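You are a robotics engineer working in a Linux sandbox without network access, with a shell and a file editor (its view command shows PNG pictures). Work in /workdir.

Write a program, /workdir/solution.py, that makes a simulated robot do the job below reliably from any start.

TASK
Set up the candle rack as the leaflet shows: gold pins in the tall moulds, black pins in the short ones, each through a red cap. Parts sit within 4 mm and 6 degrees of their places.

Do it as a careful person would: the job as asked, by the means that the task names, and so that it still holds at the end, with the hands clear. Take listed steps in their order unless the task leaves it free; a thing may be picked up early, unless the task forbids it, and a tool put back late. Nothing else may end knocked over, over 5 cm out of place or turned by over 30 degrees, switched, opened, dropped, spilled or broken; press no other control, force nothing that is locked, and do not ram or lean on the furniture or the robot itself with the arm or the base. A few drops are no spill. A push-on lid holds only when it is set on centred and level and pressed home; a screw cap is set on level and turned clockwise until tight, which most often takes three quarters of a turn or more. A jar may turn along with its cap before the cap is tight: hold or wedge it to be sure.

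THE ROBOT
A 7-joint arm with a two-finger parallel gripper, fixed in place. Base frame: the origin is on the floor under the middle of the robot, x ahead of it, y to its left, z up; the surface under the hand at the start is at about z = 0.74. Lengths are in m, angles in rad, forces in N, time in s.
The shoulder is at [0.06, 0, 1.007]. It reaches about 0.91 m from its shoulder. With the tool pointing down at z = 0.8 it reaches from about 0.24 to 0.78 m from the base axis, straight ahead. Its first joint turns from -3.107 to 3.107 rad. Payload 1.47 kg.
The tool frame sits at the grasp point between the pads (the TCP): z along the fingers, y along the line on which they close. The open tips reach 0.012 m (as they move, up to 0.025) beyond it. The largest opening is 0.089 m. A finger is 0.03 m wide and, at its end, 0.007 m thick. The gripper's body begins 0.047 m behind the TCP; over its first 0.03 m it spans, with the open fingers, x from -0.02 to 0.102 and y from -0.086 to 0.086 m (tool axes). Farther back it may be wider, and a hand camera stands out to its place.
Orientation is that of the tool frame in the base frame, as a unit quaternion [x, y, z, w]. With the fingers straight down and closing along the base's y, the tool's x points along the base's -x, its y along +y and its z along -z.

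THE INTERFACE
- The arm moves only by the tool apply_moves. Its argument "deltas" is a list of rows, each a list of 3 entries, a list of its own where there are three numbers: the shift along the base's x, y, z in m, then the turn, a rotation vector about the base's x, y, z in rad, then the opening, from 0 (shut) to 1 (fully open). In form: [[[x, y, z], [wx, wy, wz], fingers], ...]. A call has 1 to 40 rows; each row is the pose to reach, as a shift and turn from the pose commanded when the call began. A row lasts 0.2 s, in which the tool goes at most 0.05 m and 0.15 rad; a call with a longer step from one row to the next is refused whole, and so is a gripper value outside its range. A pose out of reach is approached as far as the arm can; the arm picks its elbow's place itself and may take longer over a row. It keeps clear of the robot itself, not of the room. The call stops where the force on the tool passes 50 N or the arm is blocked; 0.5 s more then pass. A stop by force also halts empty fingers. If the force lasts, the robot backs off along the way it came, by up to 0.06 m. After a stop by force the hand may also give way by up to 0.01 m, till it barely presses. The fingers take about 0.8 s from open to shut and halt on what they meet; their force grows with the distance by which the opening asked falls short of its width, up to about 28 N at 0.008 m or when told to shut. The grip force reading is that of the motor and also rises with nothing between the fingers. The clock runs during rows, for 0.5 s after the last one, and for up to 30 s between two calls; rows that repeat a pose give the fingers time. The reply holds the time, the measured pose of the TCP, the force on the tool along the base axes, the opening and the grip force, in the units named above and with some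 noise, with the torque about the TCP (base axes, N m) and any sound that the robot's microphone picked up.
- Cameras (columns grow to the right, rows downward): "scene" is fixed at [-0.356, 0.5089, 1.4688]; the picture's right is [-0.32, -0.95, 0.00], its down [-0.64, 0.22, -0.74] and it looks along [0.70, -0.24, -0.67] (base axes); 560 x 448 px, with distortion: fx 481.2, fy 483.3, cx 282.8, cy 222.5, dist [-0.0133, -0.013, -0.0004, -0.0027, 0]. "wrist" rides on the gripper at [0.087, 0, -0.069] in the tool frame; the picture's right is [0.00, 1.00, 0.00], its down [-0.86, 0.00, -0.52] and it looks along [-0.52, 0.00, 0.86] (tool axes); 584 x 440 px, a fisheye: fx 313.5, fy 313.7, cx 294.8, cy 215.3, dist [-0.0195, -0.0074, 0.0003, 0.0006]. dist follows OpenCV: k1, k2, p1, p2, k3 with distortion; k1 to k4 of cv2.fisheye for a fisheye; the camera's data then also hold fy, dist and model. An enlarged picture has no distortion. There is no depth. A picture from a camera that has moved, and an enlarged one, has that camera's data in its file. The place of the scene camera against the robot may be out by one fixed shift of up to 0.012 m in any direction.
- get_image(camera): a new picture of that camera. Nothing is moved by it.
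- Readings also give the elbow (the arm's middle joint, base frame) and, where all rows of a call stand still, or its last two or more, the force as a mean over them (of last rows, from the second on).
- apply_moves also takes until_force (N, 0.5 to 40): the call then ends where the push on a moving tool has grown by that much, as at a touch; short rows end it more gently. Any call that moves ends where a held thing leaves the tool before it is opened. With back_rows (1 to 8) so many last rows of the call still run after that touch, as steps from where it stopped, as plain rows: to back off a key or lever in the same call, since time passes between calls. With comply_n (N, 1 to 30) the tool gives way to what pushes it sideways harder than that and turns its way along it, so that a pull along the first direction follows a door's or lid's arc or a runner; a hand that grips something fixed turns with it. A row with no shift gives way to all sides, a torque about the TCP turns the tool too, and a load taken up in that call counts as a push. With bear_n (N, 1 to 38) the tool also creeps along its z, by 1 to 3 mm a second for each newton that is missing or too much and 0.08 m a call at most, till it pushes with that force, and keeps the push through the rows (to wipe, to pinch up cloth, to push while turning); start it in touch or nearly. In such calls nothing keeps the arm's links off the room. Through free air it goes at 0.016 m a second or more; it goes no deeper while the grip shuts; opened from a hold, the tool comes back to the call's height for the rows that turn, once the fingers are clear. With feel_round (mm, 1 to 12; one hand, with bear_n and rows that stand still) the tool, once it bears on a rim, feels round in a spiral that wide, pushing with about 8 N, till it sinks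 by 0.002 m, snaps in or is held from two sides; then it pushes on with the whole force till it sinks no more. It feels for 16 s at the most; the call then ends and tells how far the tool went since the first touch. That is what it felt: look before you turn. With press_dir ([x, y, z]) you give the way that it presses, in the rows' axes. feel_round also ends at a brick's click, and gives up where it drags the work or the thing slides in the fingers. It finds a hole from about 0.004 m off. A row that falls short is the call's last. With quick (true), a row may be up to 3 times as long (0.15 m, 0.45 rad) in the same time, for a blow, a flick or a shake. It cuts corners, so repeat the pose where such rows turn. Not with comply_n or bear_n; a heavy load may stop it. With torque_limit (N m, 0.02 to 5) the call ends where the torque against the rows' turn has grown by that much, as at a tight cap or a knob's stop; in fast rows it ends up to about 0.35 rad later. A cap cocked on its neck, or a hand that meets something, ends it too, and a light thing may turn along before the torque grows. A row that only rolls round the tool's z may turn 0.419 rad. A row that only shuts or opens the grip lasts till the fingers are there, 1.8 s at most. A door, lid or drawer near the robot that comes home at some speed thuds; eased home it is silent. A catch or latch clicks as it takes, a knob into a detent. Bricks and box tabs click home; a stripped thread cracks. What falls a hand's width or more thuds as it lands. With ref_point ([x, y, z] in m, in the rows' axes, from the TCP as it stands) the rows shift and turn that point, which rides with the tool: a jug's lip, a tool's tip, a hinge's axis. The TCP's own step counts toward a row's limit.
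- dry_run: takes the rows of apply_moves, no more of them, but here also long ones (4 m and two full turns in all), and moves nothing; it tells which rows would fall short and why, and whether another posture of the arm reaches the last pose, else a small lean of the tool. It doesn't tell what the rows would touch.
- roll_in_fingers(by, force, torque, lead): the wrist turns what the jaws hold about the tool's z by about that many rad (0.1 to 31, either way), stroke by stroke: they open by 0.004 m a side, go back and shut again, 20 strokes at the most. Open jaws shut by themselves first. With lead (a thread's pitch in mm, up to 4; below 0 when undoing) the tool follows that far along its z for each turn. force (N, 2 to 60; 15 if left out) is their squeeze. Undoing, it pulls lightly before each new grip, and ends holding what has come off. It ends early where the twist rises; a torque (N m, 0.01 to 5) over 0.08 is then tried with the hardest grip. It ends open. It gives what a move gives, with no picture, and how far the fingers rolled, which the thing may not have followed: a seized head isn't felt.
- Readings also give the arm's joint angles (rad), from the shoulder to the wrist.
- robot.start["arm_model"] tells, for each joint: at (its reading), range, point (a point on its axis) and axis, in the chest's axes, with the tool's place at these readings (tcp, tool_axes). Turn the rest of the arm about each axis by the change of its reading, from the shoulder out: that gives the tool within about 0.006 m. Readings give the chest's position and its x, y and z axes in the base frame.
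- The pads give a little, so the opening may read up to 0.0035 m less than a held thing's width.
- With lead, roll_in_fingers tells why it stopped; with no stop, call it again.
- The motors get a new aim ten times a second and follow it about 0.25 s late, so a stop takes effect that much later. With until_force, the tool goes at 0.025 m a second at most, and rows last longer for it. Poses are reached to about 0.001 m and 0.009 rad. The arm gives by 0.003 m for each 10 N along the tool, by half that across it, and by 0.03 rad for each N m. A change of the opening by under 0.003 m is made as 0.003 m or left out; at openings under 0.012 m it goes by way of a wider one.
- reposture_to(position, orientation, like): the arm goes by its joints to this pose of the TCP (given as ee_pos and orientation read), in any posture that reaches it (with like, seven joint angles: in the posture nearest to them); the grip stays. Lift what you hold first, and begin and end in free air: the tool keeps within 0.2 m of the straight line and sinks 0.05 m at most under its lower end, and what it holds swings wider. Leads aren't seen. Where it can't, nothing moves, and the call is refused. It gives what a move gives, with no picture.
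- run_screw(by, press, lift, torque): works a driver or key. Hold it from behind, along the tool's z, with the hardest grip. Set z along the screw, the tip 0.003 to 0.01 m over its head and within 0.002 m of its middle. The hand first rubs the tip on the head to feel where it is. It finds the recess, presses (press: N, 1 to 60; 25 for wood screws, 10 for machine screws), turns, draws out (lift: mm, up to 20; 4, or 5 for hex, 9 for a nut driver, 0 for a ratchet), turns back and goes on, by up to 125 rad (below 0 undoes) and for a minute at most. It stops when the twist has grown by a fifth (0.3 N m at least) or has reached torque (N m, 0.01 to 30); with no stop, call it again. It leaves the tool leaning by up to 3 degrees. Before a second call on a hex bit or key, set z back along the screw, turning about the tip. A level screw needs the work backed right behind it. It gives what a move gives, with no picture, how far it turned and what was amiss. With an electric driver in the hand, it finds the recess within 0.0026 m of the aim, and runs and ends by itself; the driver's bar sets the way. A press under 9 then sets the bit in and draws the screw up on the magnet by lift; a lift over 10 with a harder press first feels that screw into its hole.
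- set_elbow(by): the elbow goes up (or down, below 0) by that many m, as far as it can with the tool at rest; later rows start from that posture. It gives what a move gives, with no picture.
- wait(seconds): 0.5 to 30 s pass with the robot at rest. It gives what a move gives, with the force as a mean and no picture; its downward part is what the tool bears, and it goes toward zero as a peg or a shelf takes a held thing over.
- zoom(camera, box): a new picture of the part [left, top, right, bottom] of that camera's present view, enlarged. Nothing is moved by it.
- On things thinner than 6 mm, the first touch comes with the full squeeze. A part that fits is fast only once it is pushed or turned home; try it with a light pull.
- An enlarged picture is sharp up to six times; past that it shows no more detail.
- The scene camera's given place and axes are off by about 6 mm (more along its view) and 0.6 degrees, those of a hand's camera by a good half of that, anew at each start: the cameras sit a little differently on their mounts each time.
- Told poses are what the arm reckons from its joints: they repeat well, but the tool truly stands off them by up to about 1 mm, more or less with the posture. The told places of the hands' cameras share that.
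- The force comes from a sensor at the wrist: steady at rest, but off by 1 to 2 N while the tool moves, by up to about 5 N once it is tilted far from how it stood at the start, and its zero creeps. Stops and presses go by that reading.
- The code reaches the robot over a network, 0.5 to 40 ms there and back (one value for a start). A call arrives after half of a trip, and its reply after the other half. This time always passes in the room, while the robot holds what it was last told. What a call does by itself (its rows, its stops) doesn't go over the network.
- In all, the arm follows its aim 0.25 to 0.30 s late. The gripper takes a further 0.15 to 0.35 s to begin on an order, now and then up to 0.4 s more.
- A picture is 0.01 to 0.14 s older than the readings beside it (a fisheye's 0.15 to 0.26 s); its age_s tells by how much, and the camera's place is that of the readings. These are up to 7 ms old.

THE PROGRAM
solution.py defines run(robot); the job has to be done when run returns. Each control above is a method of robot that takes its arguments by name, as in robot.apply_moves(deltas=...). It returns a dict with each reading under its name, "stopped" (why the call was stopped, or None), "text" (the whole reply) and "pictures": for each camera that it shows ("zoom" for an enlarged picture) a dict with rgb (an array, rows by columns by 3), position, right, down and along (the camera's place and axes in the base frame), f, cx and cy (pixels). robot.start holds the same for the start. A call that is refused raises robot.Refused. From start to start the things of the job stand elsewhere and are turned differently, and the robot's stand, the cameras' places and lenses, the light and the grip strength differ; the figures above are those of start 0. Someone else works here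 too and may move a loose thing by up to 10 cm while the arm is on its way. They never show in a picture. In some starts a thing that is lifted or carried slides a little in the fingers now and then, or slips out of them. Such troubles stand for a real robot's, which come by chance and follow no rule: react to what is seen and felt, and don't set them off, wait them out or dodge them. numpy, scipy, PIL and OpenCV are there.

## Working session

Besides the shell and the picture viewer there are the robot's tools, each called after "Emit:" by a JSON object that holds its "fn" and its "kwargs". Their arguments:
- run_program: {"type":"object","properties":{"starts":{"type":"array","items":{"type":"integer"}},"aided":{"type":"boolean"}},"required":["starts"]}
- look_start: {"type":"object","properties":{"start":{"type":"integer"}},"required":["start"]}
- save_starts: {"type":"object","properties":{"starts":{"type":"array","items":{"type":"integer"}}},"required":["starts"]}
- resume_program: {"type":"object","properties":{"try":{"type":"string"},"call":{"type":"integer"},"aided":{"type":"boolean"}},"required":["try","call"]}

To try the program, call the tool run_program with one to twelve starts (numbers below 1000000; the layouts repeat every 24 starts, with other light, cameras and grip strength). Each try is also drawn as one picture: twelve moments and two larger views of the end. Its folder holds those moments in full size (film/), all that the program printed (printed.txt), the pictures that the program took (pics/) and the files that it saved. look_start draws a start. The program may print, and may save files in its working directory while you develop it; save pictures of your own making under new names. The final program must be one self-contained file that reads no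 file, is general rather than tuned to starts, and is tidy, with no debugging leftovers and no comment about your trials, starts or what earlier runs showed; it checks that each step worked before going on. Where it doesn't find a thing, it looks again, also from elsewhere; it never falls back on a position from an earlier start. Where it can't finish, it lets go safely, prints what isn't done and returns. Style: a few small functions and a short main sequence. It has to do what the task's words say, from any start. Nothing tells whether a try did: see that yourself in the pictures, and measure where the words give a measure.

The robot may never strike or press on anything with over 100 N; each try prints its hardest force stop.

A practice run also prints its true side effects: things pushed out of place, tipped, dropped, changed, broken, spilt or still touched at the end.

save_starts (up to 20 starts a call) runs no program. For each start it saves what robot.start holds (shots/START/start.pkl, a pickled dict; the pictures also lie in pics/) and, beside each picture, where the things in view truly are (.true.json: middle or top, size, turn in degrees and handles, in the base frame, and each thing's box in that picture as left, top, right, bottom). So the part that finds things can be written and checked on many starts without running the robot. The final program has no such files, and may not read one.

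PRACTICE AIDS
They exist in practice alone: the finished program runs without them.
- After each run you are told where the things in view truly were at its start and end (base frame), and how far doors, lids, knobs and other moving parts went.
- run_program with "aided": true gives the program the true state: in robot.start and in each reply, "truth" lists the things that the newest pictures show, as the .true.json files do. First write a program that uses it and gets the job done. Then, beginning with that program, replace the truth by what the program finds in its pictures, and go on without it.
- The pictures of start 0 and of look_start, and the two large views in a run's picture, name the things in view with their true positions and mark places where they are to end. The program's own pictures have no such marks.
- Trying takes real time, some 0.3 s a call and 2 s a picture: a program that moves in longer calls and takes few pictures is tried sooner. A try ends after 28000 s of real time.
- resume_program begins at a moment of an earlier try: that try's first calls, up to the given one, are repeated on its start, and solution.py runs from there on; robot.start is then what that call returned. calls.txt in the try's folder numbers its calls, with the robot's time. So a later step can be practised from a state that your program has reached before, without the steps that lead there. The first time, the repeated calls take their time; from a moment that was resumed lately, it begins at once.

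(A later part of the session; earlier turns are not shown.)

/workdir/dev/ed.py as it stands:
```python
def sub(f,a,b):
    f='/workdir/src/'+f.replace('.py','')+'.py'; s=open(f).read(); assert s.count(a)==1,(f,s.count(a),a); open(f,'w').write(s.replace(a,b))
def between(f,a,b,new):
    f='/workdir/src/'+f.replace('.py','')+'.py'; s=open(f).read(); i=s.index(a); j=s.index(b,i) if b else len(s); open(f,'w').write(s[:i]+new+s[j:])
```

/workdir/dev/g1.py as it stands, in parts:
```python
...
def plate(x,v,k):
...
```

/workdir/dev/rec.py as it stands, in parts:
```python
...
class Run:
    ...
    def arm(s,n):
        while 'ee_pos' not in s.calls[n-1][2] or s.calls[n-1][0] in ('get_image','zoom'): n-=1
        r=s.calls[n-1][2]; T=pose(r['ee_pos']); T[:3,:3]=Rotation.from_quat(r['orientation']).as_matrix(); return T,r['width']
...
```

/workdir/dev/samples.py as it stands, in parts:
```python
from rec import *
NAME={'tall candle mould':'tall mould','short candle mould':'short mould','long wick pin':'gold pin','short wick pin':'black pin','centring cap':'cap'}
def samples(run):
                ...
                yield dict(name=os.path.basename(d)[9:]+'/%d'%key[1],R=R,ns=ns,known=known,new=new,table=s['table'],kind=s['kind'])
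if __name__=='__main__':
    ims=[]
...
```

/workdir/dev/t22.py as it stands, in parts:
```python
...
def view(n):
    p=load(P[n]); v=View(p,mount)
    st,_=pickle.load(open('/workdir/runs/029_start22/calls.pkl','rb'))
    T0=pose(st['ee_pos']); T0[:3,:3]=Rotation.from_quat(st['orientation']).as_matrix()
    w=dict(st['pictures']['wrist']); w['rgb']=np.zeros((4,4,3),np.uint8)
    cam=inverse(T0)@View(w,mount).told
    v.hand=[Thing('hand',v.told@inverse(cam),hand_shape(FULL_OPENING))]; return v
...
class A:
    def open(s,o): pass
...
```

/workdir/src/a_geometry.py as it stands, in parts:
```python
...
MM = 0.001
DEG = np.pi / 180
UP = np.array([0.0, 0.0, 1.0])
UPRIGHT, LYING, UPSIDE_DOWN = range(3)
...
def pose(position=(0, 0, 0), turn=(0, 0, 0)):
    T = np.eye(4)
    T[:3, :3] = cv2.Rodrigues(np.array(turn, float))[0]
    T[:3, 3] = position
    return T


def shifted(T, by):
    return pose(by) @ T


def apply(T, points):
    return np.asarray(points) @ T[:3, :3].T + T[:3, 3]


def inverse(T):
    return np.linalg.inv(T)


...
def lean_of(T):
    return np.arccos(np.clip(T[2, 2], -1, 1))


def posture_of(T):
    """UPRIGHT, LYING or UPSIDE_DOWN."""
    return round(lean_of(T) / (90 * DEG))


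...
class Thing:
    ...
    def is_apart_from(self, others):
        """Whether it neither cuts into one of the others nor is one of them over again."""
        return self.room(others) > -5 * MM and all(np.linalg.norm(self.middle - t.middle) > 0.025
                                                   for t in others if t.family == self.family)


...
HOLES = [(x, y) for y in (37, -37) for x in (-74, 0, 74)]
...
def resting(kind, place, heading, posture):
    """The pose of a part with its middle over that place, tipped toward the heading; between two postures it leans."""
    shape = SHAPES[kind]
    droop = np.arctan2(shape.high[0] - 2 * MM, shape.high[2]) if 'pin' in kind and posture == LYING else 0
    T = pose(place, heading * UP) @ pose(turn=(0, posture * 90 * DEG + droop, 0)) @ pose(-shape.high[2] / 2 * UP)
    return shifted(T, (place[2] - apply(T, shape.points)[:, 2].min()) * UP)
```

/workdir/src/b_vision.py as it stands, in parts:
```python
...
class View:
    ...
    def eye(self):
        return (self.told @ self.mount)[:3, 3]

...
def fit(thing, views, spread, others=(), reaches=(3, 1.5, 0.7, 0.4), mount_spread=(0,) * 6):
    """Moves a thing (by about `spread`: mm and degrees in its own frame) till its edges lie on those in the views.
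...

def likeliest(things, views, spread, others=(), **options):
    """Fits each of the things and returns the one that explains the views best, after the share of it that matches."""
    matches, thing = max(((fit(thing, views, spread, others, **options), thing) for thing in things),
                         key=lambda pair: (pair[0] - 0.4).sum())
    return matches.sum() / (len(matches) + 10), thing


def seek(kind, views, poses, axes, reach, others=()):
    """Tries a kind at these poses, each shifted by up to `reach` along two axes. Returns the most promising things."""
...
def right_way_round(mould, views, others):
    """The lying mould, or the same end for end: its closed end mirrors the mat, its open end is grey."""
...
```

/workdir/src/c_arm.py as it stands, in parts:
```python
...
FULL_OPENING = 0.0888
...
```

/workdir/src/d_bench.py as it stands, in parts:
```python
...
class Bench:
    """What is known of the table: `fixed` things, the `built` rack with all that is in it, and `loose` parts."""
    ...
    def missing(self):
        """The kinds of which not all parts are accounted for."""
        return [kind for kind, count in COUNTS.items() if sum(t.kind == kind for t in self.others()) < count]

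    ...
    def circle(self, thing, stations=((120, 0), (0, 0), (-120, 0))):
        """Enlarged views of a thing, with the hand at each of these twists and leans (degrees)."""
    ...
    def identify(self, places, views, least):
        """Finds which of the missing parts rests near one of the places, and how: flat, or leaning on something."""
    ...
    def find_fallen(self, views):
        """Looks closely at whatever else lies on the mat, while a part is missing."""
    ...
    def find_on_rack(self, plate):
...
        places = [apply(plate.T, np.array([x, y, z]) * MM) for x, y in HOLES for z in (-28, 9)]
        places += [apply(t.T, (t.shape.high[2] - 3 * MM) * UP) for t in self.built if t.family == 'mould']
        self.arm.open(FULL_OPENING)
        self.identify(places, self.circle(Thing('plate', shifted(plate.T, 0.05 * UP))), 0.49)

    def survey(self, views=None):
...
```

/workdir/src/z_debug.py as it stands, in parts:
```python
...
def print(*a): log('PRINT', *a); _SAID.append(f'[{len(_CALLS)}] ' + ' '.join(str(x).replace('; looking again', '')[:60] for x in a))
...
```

View /workdir/m.png

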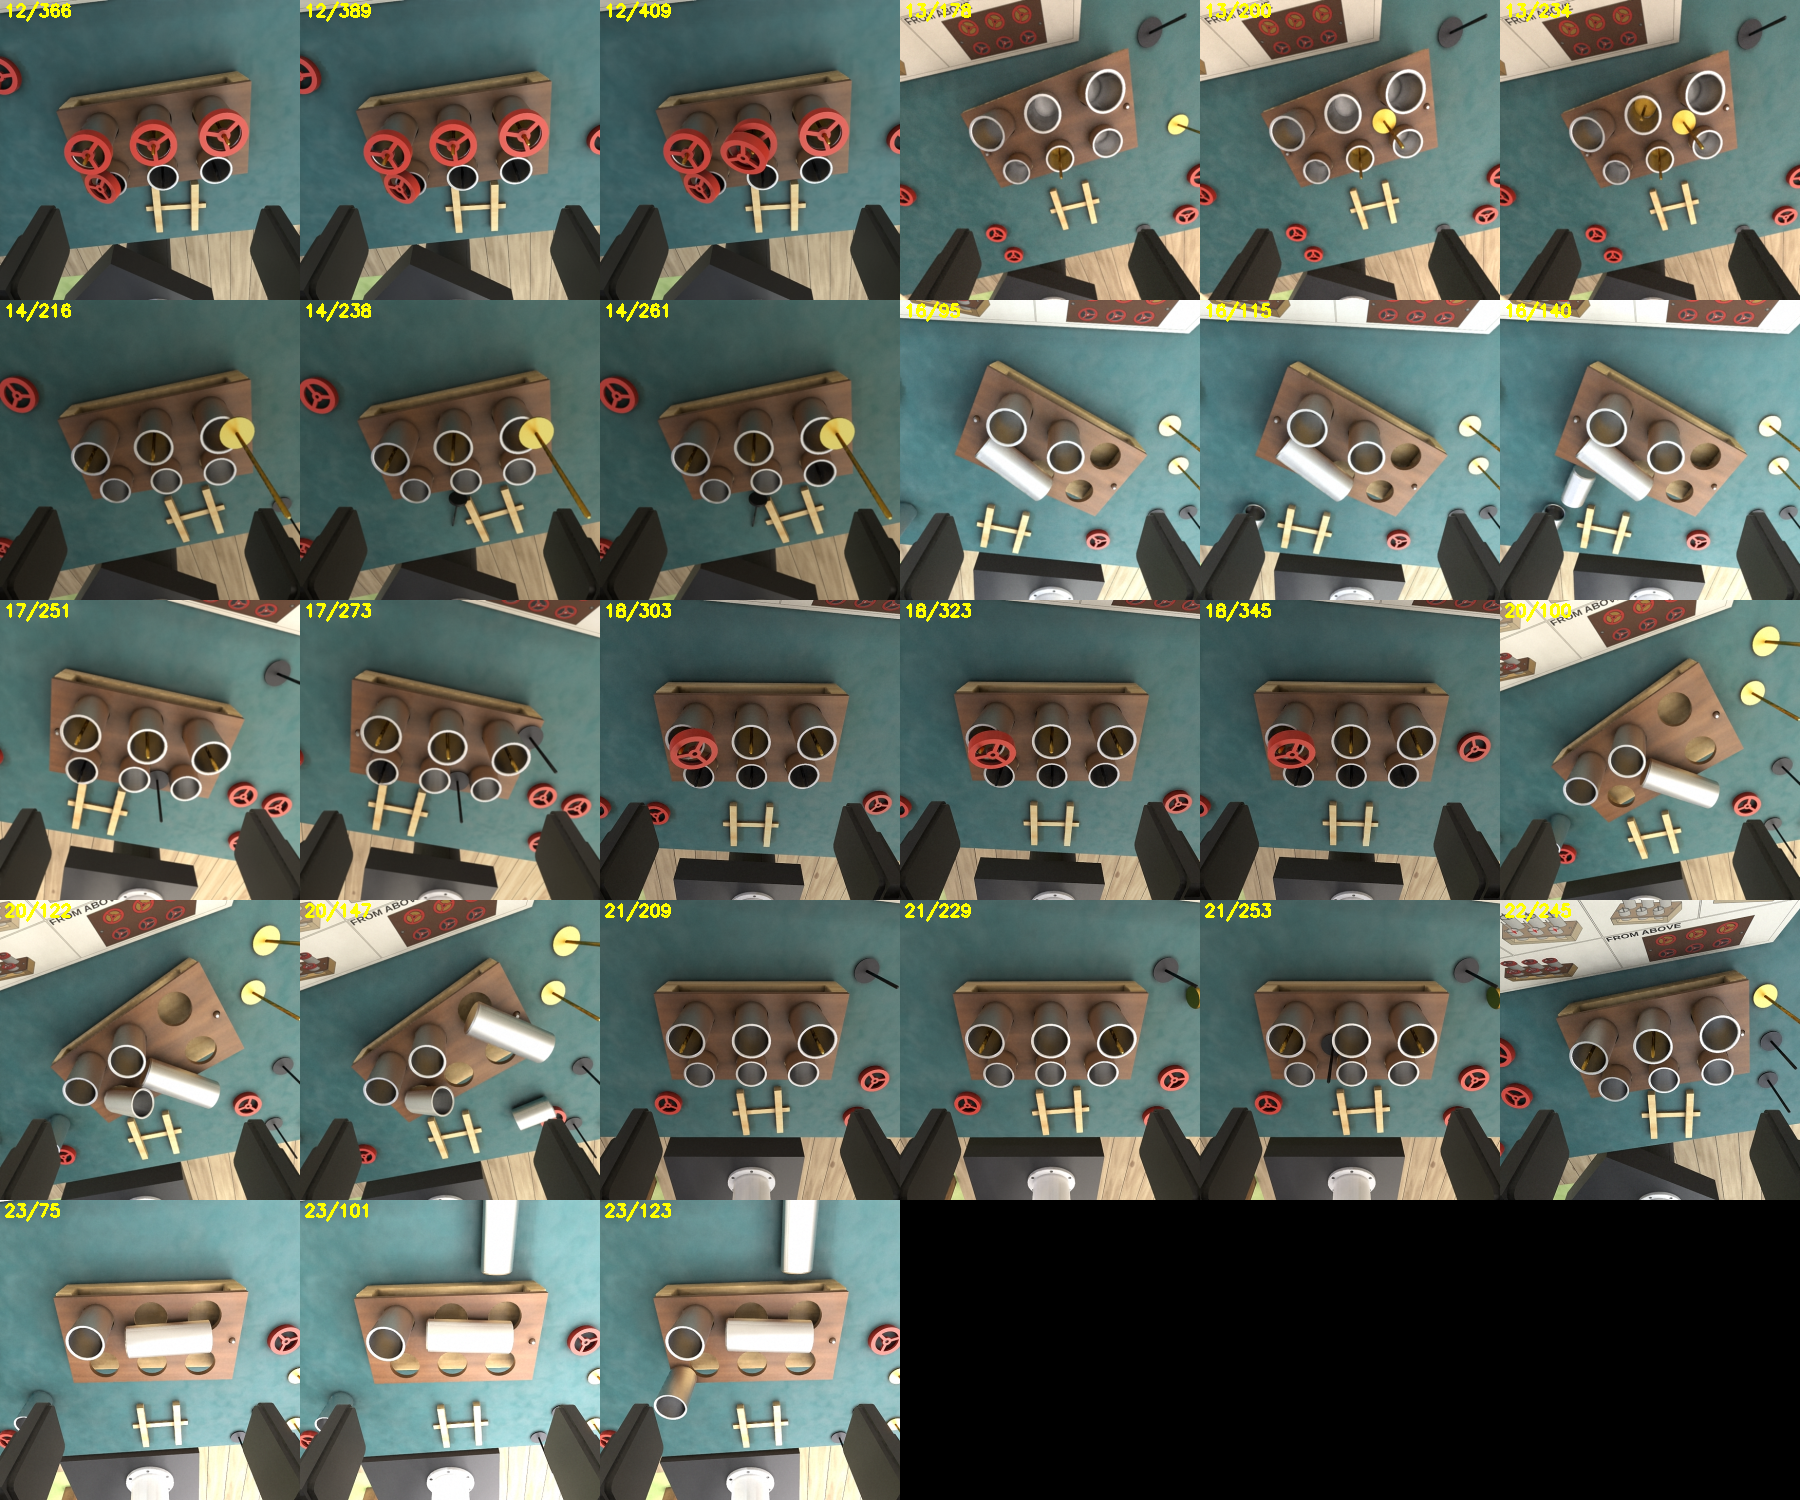

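```bash
cd /workdir/dev; python3 - <<'E'
from ed import *
between('d_bench','    def identify(','    def find_fallen(','''    def identify(self, places, views, least, guesses=()):
        """Finds which of the missing parts rests near one of the places, and how: flat, or leaning on something."""
        headings, others = np.arange(0, 360, 10) * DEG, self.others()
        flat = [(0, UPRIGHT), (0, UPSIDE_DOWN), *itertools.product(headings, [LYING])]
        leaning = list(itertools.product(headings, np.arange(10, 130, 10) / 90))
        guesses = [guess for guess in guesses if guess.is_apart_from(others)]
        for rests, enough in (flat, 0.55), (leaning, least):
            for kind, place in itertools.product(set(self.missing()) - {'plate'}, places):
                poses = [resting(kind, place, *rest) for rest in rests]
                guesses += seek(kind, views, poses, np.eye(3)[:2], 0.045, others)
            if guesses:
                share, part = likeliest(guesses, views, (3, 3, 3, 3, 3, 0), others, reaches=(6, 4, 3, 1.5, 1, 0.7))
                if share > enough and part.is_apart_from(others):
                    lying_mould = part.family == 'mould' and posture_of(part.T) == LYING
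                    self.loose.append(right_way_round(part, views, others) if lying_mould else part)
                    return
                guesses = [part]

''')
between('d_bench','    def find_on_rack(','    def survey(','''    def find_on_rack(self, plate):
        """Looks for a missing part in the holes, on the plate and on top of the moulds."""
        holes = [plate.T @ pose((x * MM, y * MM, 0)) for x, y in HOLES]
        sunken = [Thing(kind, shifted(T, -28 * MM * UP)) for kind in self.missing() for T in holes]
        places = [apply(T, 9 * MM * UP) for T in holes]
        places += [apply(t.T, (t.shape.high[2] - 3 * MM) * UP) for t in self.built if t.family == 'mould']
        self.arm.open(FULL_OPENING)
        self.identify(places, self.circle(Thing('plate', shifted(plate.T, 0.05 * UP))), 0.49, sunken)

''')
E
cat > t24.py <<'E'
# flat phase of the rack search on the saved samples
from samples import *
import samples as SM, rec
G=rec.__dict__
CASES={'12/366':'cap','12/409':'cap','13/178':'gold pin','13/200':'gold pin','13/234':'gold pin','14/216':'gold pin','14/261':'black pin','16/95':'tall mould','17/251':'black pin','17/273':'black pin','18/303':'cap','20/100':'tall mould','20/122':'short mould','21/209':'gold pin','21/253':'black pin','23/75':'tall mould','23/123':'short mould','15/309':'cap','17/228':'black pin','22/245':'gold pin'}
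def cases(part=None):
    prev={}
    for k,s in enumerate(x for x in samples('030')):
        run=s['name'].split('/')[0]; old=prev.setdefault(run,[])
        mine=[t for t in s['new'] if all(np.linalg.norm(np.array(t['centre'])-o['centre'])>.01 for o in old)]
        if s['name'] in CASES and (part is None or list(CASES).index(s['name'])%2==part):
            b=Bench.__new__(Bench); b.table=s['table']
            for g in s['known']: setattr(b,g,list(s['known'][g]))
            for o in old:
                if o.get('tilt',0)<25: T=Thing(NAME[o['name']],pose(o['centre'])); T.T=shifted(T.T,-T.shape.high[2]/2*UP); b.loose.append(T)
            b.missing=lambda k=CASES[s['name']]:[k]
            b.arm=type('A',(),{'open':lambda *a:0})()
            yield s,b,[t for t in mine if NAME[t['name']]==CASES[s['name']] and t['centre'][2]>.77]
        old+=mine
class Stop(Exception): pass
if __name__=='__main__':
    V=eval(sys.argv[2]) if len(sys.argv)>2 else (0,2,4)
    for s,b,tr in cases(int(sys.argv[1])):
        views=[s['R'].view(s['ns'][k]) for k in V]; b.circle=lambda *a:views; P=inverse(b.built[0].T); t0=time.time()
        def lk(things,views,spread,others,**o):
            res=[(fit(t,views,spread,others,**o),t) for t in things]; res.sort(key=lambda p:-(p[0]-.4).sum())
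            ok=lambda t:any(np.linalg.norm(t.middle-x['centre'])<.006 for x in tr)
            good=[r for r in res if ok(r[1])][:1]; bad=[r for r in res if not ok(r[1])][:1]
            f=lambda r:'q%.2f m%d %s t%d%s'%(r[0].sum()/(len(r[0])+10),(r[0]-.4).sum(),[int(v) for v in apply(P,r[1].middle)/MM],lean_of(r[1].T)/DEG,'' if r[1].is_apart_from(others) else ' cut')
            print(s['name'],CASES[s['name']],'tilt',[x.get('tilt',0) for x in tr],'n',len(things),'| true',*map(f,good),'| other',*map(f,bad),'%ds'%(time.time()-t0),flush=True); raise Stop
        G['likeliest']=lk
        try: b.find_on_rack(b.built[1])
        except Stop: pass
E
export OMP_NUM_THREADS=1 OPENBLAS_NUM_THREADS=1; (timeout 560 python3 t24.py 0 > /tmp/a0 2>&1 &  timeout 560 python3 t24.py 1 > /tmp/a1 2>&1; wait); sort /tmp/a0 /tmp/a1 | sed 's/, /,/g'
```

```text
12/366 cap tilt [25] n 102 | true q0.38 m-5 [-86,-35,96] t0 | other q0.41 m8 [36,-63,92] t92 60s
12/409 cap tilt [25] n 102 | true | other q0.43 m17 [32,-63,91] t92 59s
13/178 gold pin tilt [0] n 102 | true | other q0.62 m47 [-1,-38,87] t0 39s
13/200 gold pin tilt [0] n 101 | true q0.64 m106 [51,0,130] t0 | other q0.34 m-2 [0,36,91] t0 38s
13/234 gold pin tilt [0] n 101 | true q0.68 m38 [0,36,90] t0 | other q0.38 m-3 [-1,-38,157] t1 41s
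14/216 gold pin tilt [0] n 100 | true q0.76 m136 [90,38,200] t0 | other q0.28 m-8 [75,36,92] t1 43s
14/261 black pin tilt [0] n 100 | true q0.50 m15 [74,-38,71] t1 | other q0.00 m0 [73,36,72] t0 37s
15/309 cap tilt [] n 102 | true | other q0.45 m17 [-87,27,91] t89 55s
16/95 tall mould tilt [90] n 68 | true q0.74 m139 [-39,-33,84] t89 | other q0.30 m-22 [-34,3,82] t89 33s
17/228 black pin tilt [] n 99 | true | other q0.56 m21 [-74,-38,71] t0 36s
17/251 black pin tilt [0] n 99 | true q0.70 m101 [37,-50,111] t0 | other q0.55 m20 [-73,-38,71] t0 35s
17/273 black pin tilt [0] n 99 | true q0.66 m88 [117,42,111] t0 | other q0.56 m21 [-73,-38,71] t0 35s
18/303 cap tilt [25] n 102 | true q0.33 m-33 [-64,28,137] t1 | other q0.45 m24 [3,-67,121] t89 58s
20/100 tall mould tilt [90] n 68 | true q0.64 m107 [23,-55,83] t88 | other q0.45 m18 [-6,-10,84] t90 36s
20/122 short mould tilt [] n 68 | true | other q0.63 m91 [33,-70,85] t90 30s
21/209 gold pin tilt [0] n 101 | true q0.61 m25 [74,37,92] t1 | other q0.49 m29 [65,-9,70] t89 43s
21/253 black pin tilt [0] n 100 | true q0.78 m135 [-25,-5,110] t0 | other q0.40 m3 [74,-38,73] t1 36s
22/245 gold pin tilt [0] n 100 | true | other q0.29 m-7 [70,36,90] t0 45s
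23/123 short mould tilt [] n 61 | true | other q0.82 m211 [-110,-57,99] t0 25s
23/75 tall mould tilt [90] n 61 | true q0.69 m122 [22,14,84] t90 | other q0.52 m54 [38,15,84] t90 29s
```

```bash
cd /workdir; ls; ls src dev old; wc -l src/*.py; diff <(cat old/src_027/[a-e]_*.py) <(cat src/[a-e]_*.py)
```

```text
dev
lay.py
lg.sh
m.png
m2.png
m3.png
mk.sh
mont.py
old
pics
probelib.py
runs
shots
solution.py
src
start0
sum.sh
dev:
az.py
cal.pkl
call.py
collect.py
common.py
cp.py
ed.py
ends.py
force_roll.py
g1.py
g2.py
geo.py
he0.json
j3.py
js.py
lying.pkl
probe_reach.py
rackdrop.py
ranges.txt
rec.py
replay.py
resume.py
samples.py
states.pkl
stats.py
stress.py
t1.py
t10.py
t11.py
t12.py
t13.py
t14.py
t15.py
t16.py
t17.py
t18.py
t19.py
t2.py
t20.py
t21.py
t22.py
t23.py
t24.py
t3.py
t4.py
t5.py
t6.py
t7.py
t8.py
t9.py
top.py

old:
final_028.py
src_013
src_015
src_018
src_026
src_027

src:
a_geometry.py
b_vision.py
c_arm.py
d_bench.py
e_job.py
z_debug.py
  207 src/a_geometry.py
  299 src/b_vision.py
  216 src/c_arm.py
  180 src/d_bench.py
  383 src/e_job.py
   92 src/z_debug.py
 1377 total
143a144
>         self.family = kind.split()[-1]
152a154,157
>     @property
>     def bottom(self):
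>         return apply(self.T, self.shape.points)[:, 2].min()
> 
172c177,178
<         return self.room(others) > -5 * MM and all(np.linalg.norm(self.middle - t.middle) > 0.025 for t in others)
---
>         return self.room(others) > -5 * MM and all(np.linalg.norm(self.middle - t.middle) > 0.025
>                                                    for t in others if t.family == self.family)
367c373
<             points, tangents = visible_edges(Thing(kind, T), view, others, every=1 + len(poses) // 200)
---
>             points, tangents = visible_edges(Thing(kind, T), view, (), every=1 + len(poses) // 200)
444c450
<         inset = 1.5 * MM if 'mould' in part.kind else 3.5 * MM
---
>         inset = 1.5 * MM if part.family == 'mould' else 3.5 * MM
649,650c655,656
<     def shut(self):
<         self.opening = 0.0
---
>     def shut(self, opening=0.0):
>         self.opening = max(opening, 0.0)
823,824c829,830
<     def identify(self, place, views, least):
<         """Finds which of the missing parts rests near that place, and how: flat, or else leaning on something."""
---
>     def identify(self, places, views, least, guesses=()):
>         """Finds which of the missing parts rests near one of the places, and how: flat, or leaning on something."""
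828c834
<         guesses = []
---
>         guesses = [guess for guess in guesses if guess.is_apart_from(others)]
830c836
<             for kind in set(self.missing()) - {'plate'}:
---
>             for kind, place in itertools.product(set(self.missing()) - {'plate'}, places):
836c842
<                     lying_mould = 'mould' in part.kind and posture_of(part.T) == LYING
---
>                     lying_mould = part.family == 'mould' and posture_of(part.T) == LYING
852c858,867
<             self.identify(place, self.circle(Thing('patch', pose(place))), 0.38)
---
>             self.identify([place], self.circle(Thing('patch', pose(place))), 0.38)
> 
>     def find_on_rack(self, plate):
>         """Looks for a missing part in the holes, on the plate and on top of the moulds."""
>         holes = [plate.T @ pose((x * MM, y * MM, 0)) for x, y in HOLES]
>         sunken = [Thing(kind, shifted(T, -28 * MM * UP)) for kind in self.missing() for T in holes]
>         places = [apply(T, 9 * MM * UP) for T in holes]
>         places += [apply(t.T, (t.shape.high[2] - 3 * MM) * UP) for t in self.built if t.family == 'mould']
>         self.arm.open(FULL_OPENING)
>         self.identify(places, self.circle(Thing('plate', shifted(plate.T, 0.05 * UP))), 0.49, sunken)
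855c870
<         """Finds the rack and all loose parts anew. While one is missing: looks from other places, then on the plate."""
---
>         """Finds the rack and all loose parts anew. While one is missing: looks from other places, then on the rack."""
869,873c884,885
<         for plate in self.built[1:2]:
<             self.arm.open(FULL_OPENING)
<             views = self.circle(plate)
<             for x, y in HOLES:
<                 self.identify(apply(plate.T, np.array([x, y, 9]) * MM), views, 0.49)
---
>         if len(self.built) > 1:
>             self.find_on_rack(self.built[1])
1038c1050
<     if may_flip and not is_aslant(part.T) and part.kind in ('tall mould', 'short mould', 'cap'):
---
>     if may_flip and not is_aslant(part.T) and part.family in ('mould', 'cap'):
1074c1086
<     arm.shut()
---
>     arm.shut(width - 12 * MM)  # empty fingers that shut all the way would reach down to the table
1077c1089
<     arm.held, arm.grip = part, inverse(arm.T) @ part.T
---
>     arm.held, arm.grip, arm.opening = part, inverse(arm.T) @ part.T, 0.0
1198c1210
<     parts.sort(key=lambda t: posture_of(t.T) + radius_of(t.middle))
---
>     parts.sort(key=lambda t: (t.bottom < bench.table + 0.018, posture_of(t.T) + radius_of(t.middle)))
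```

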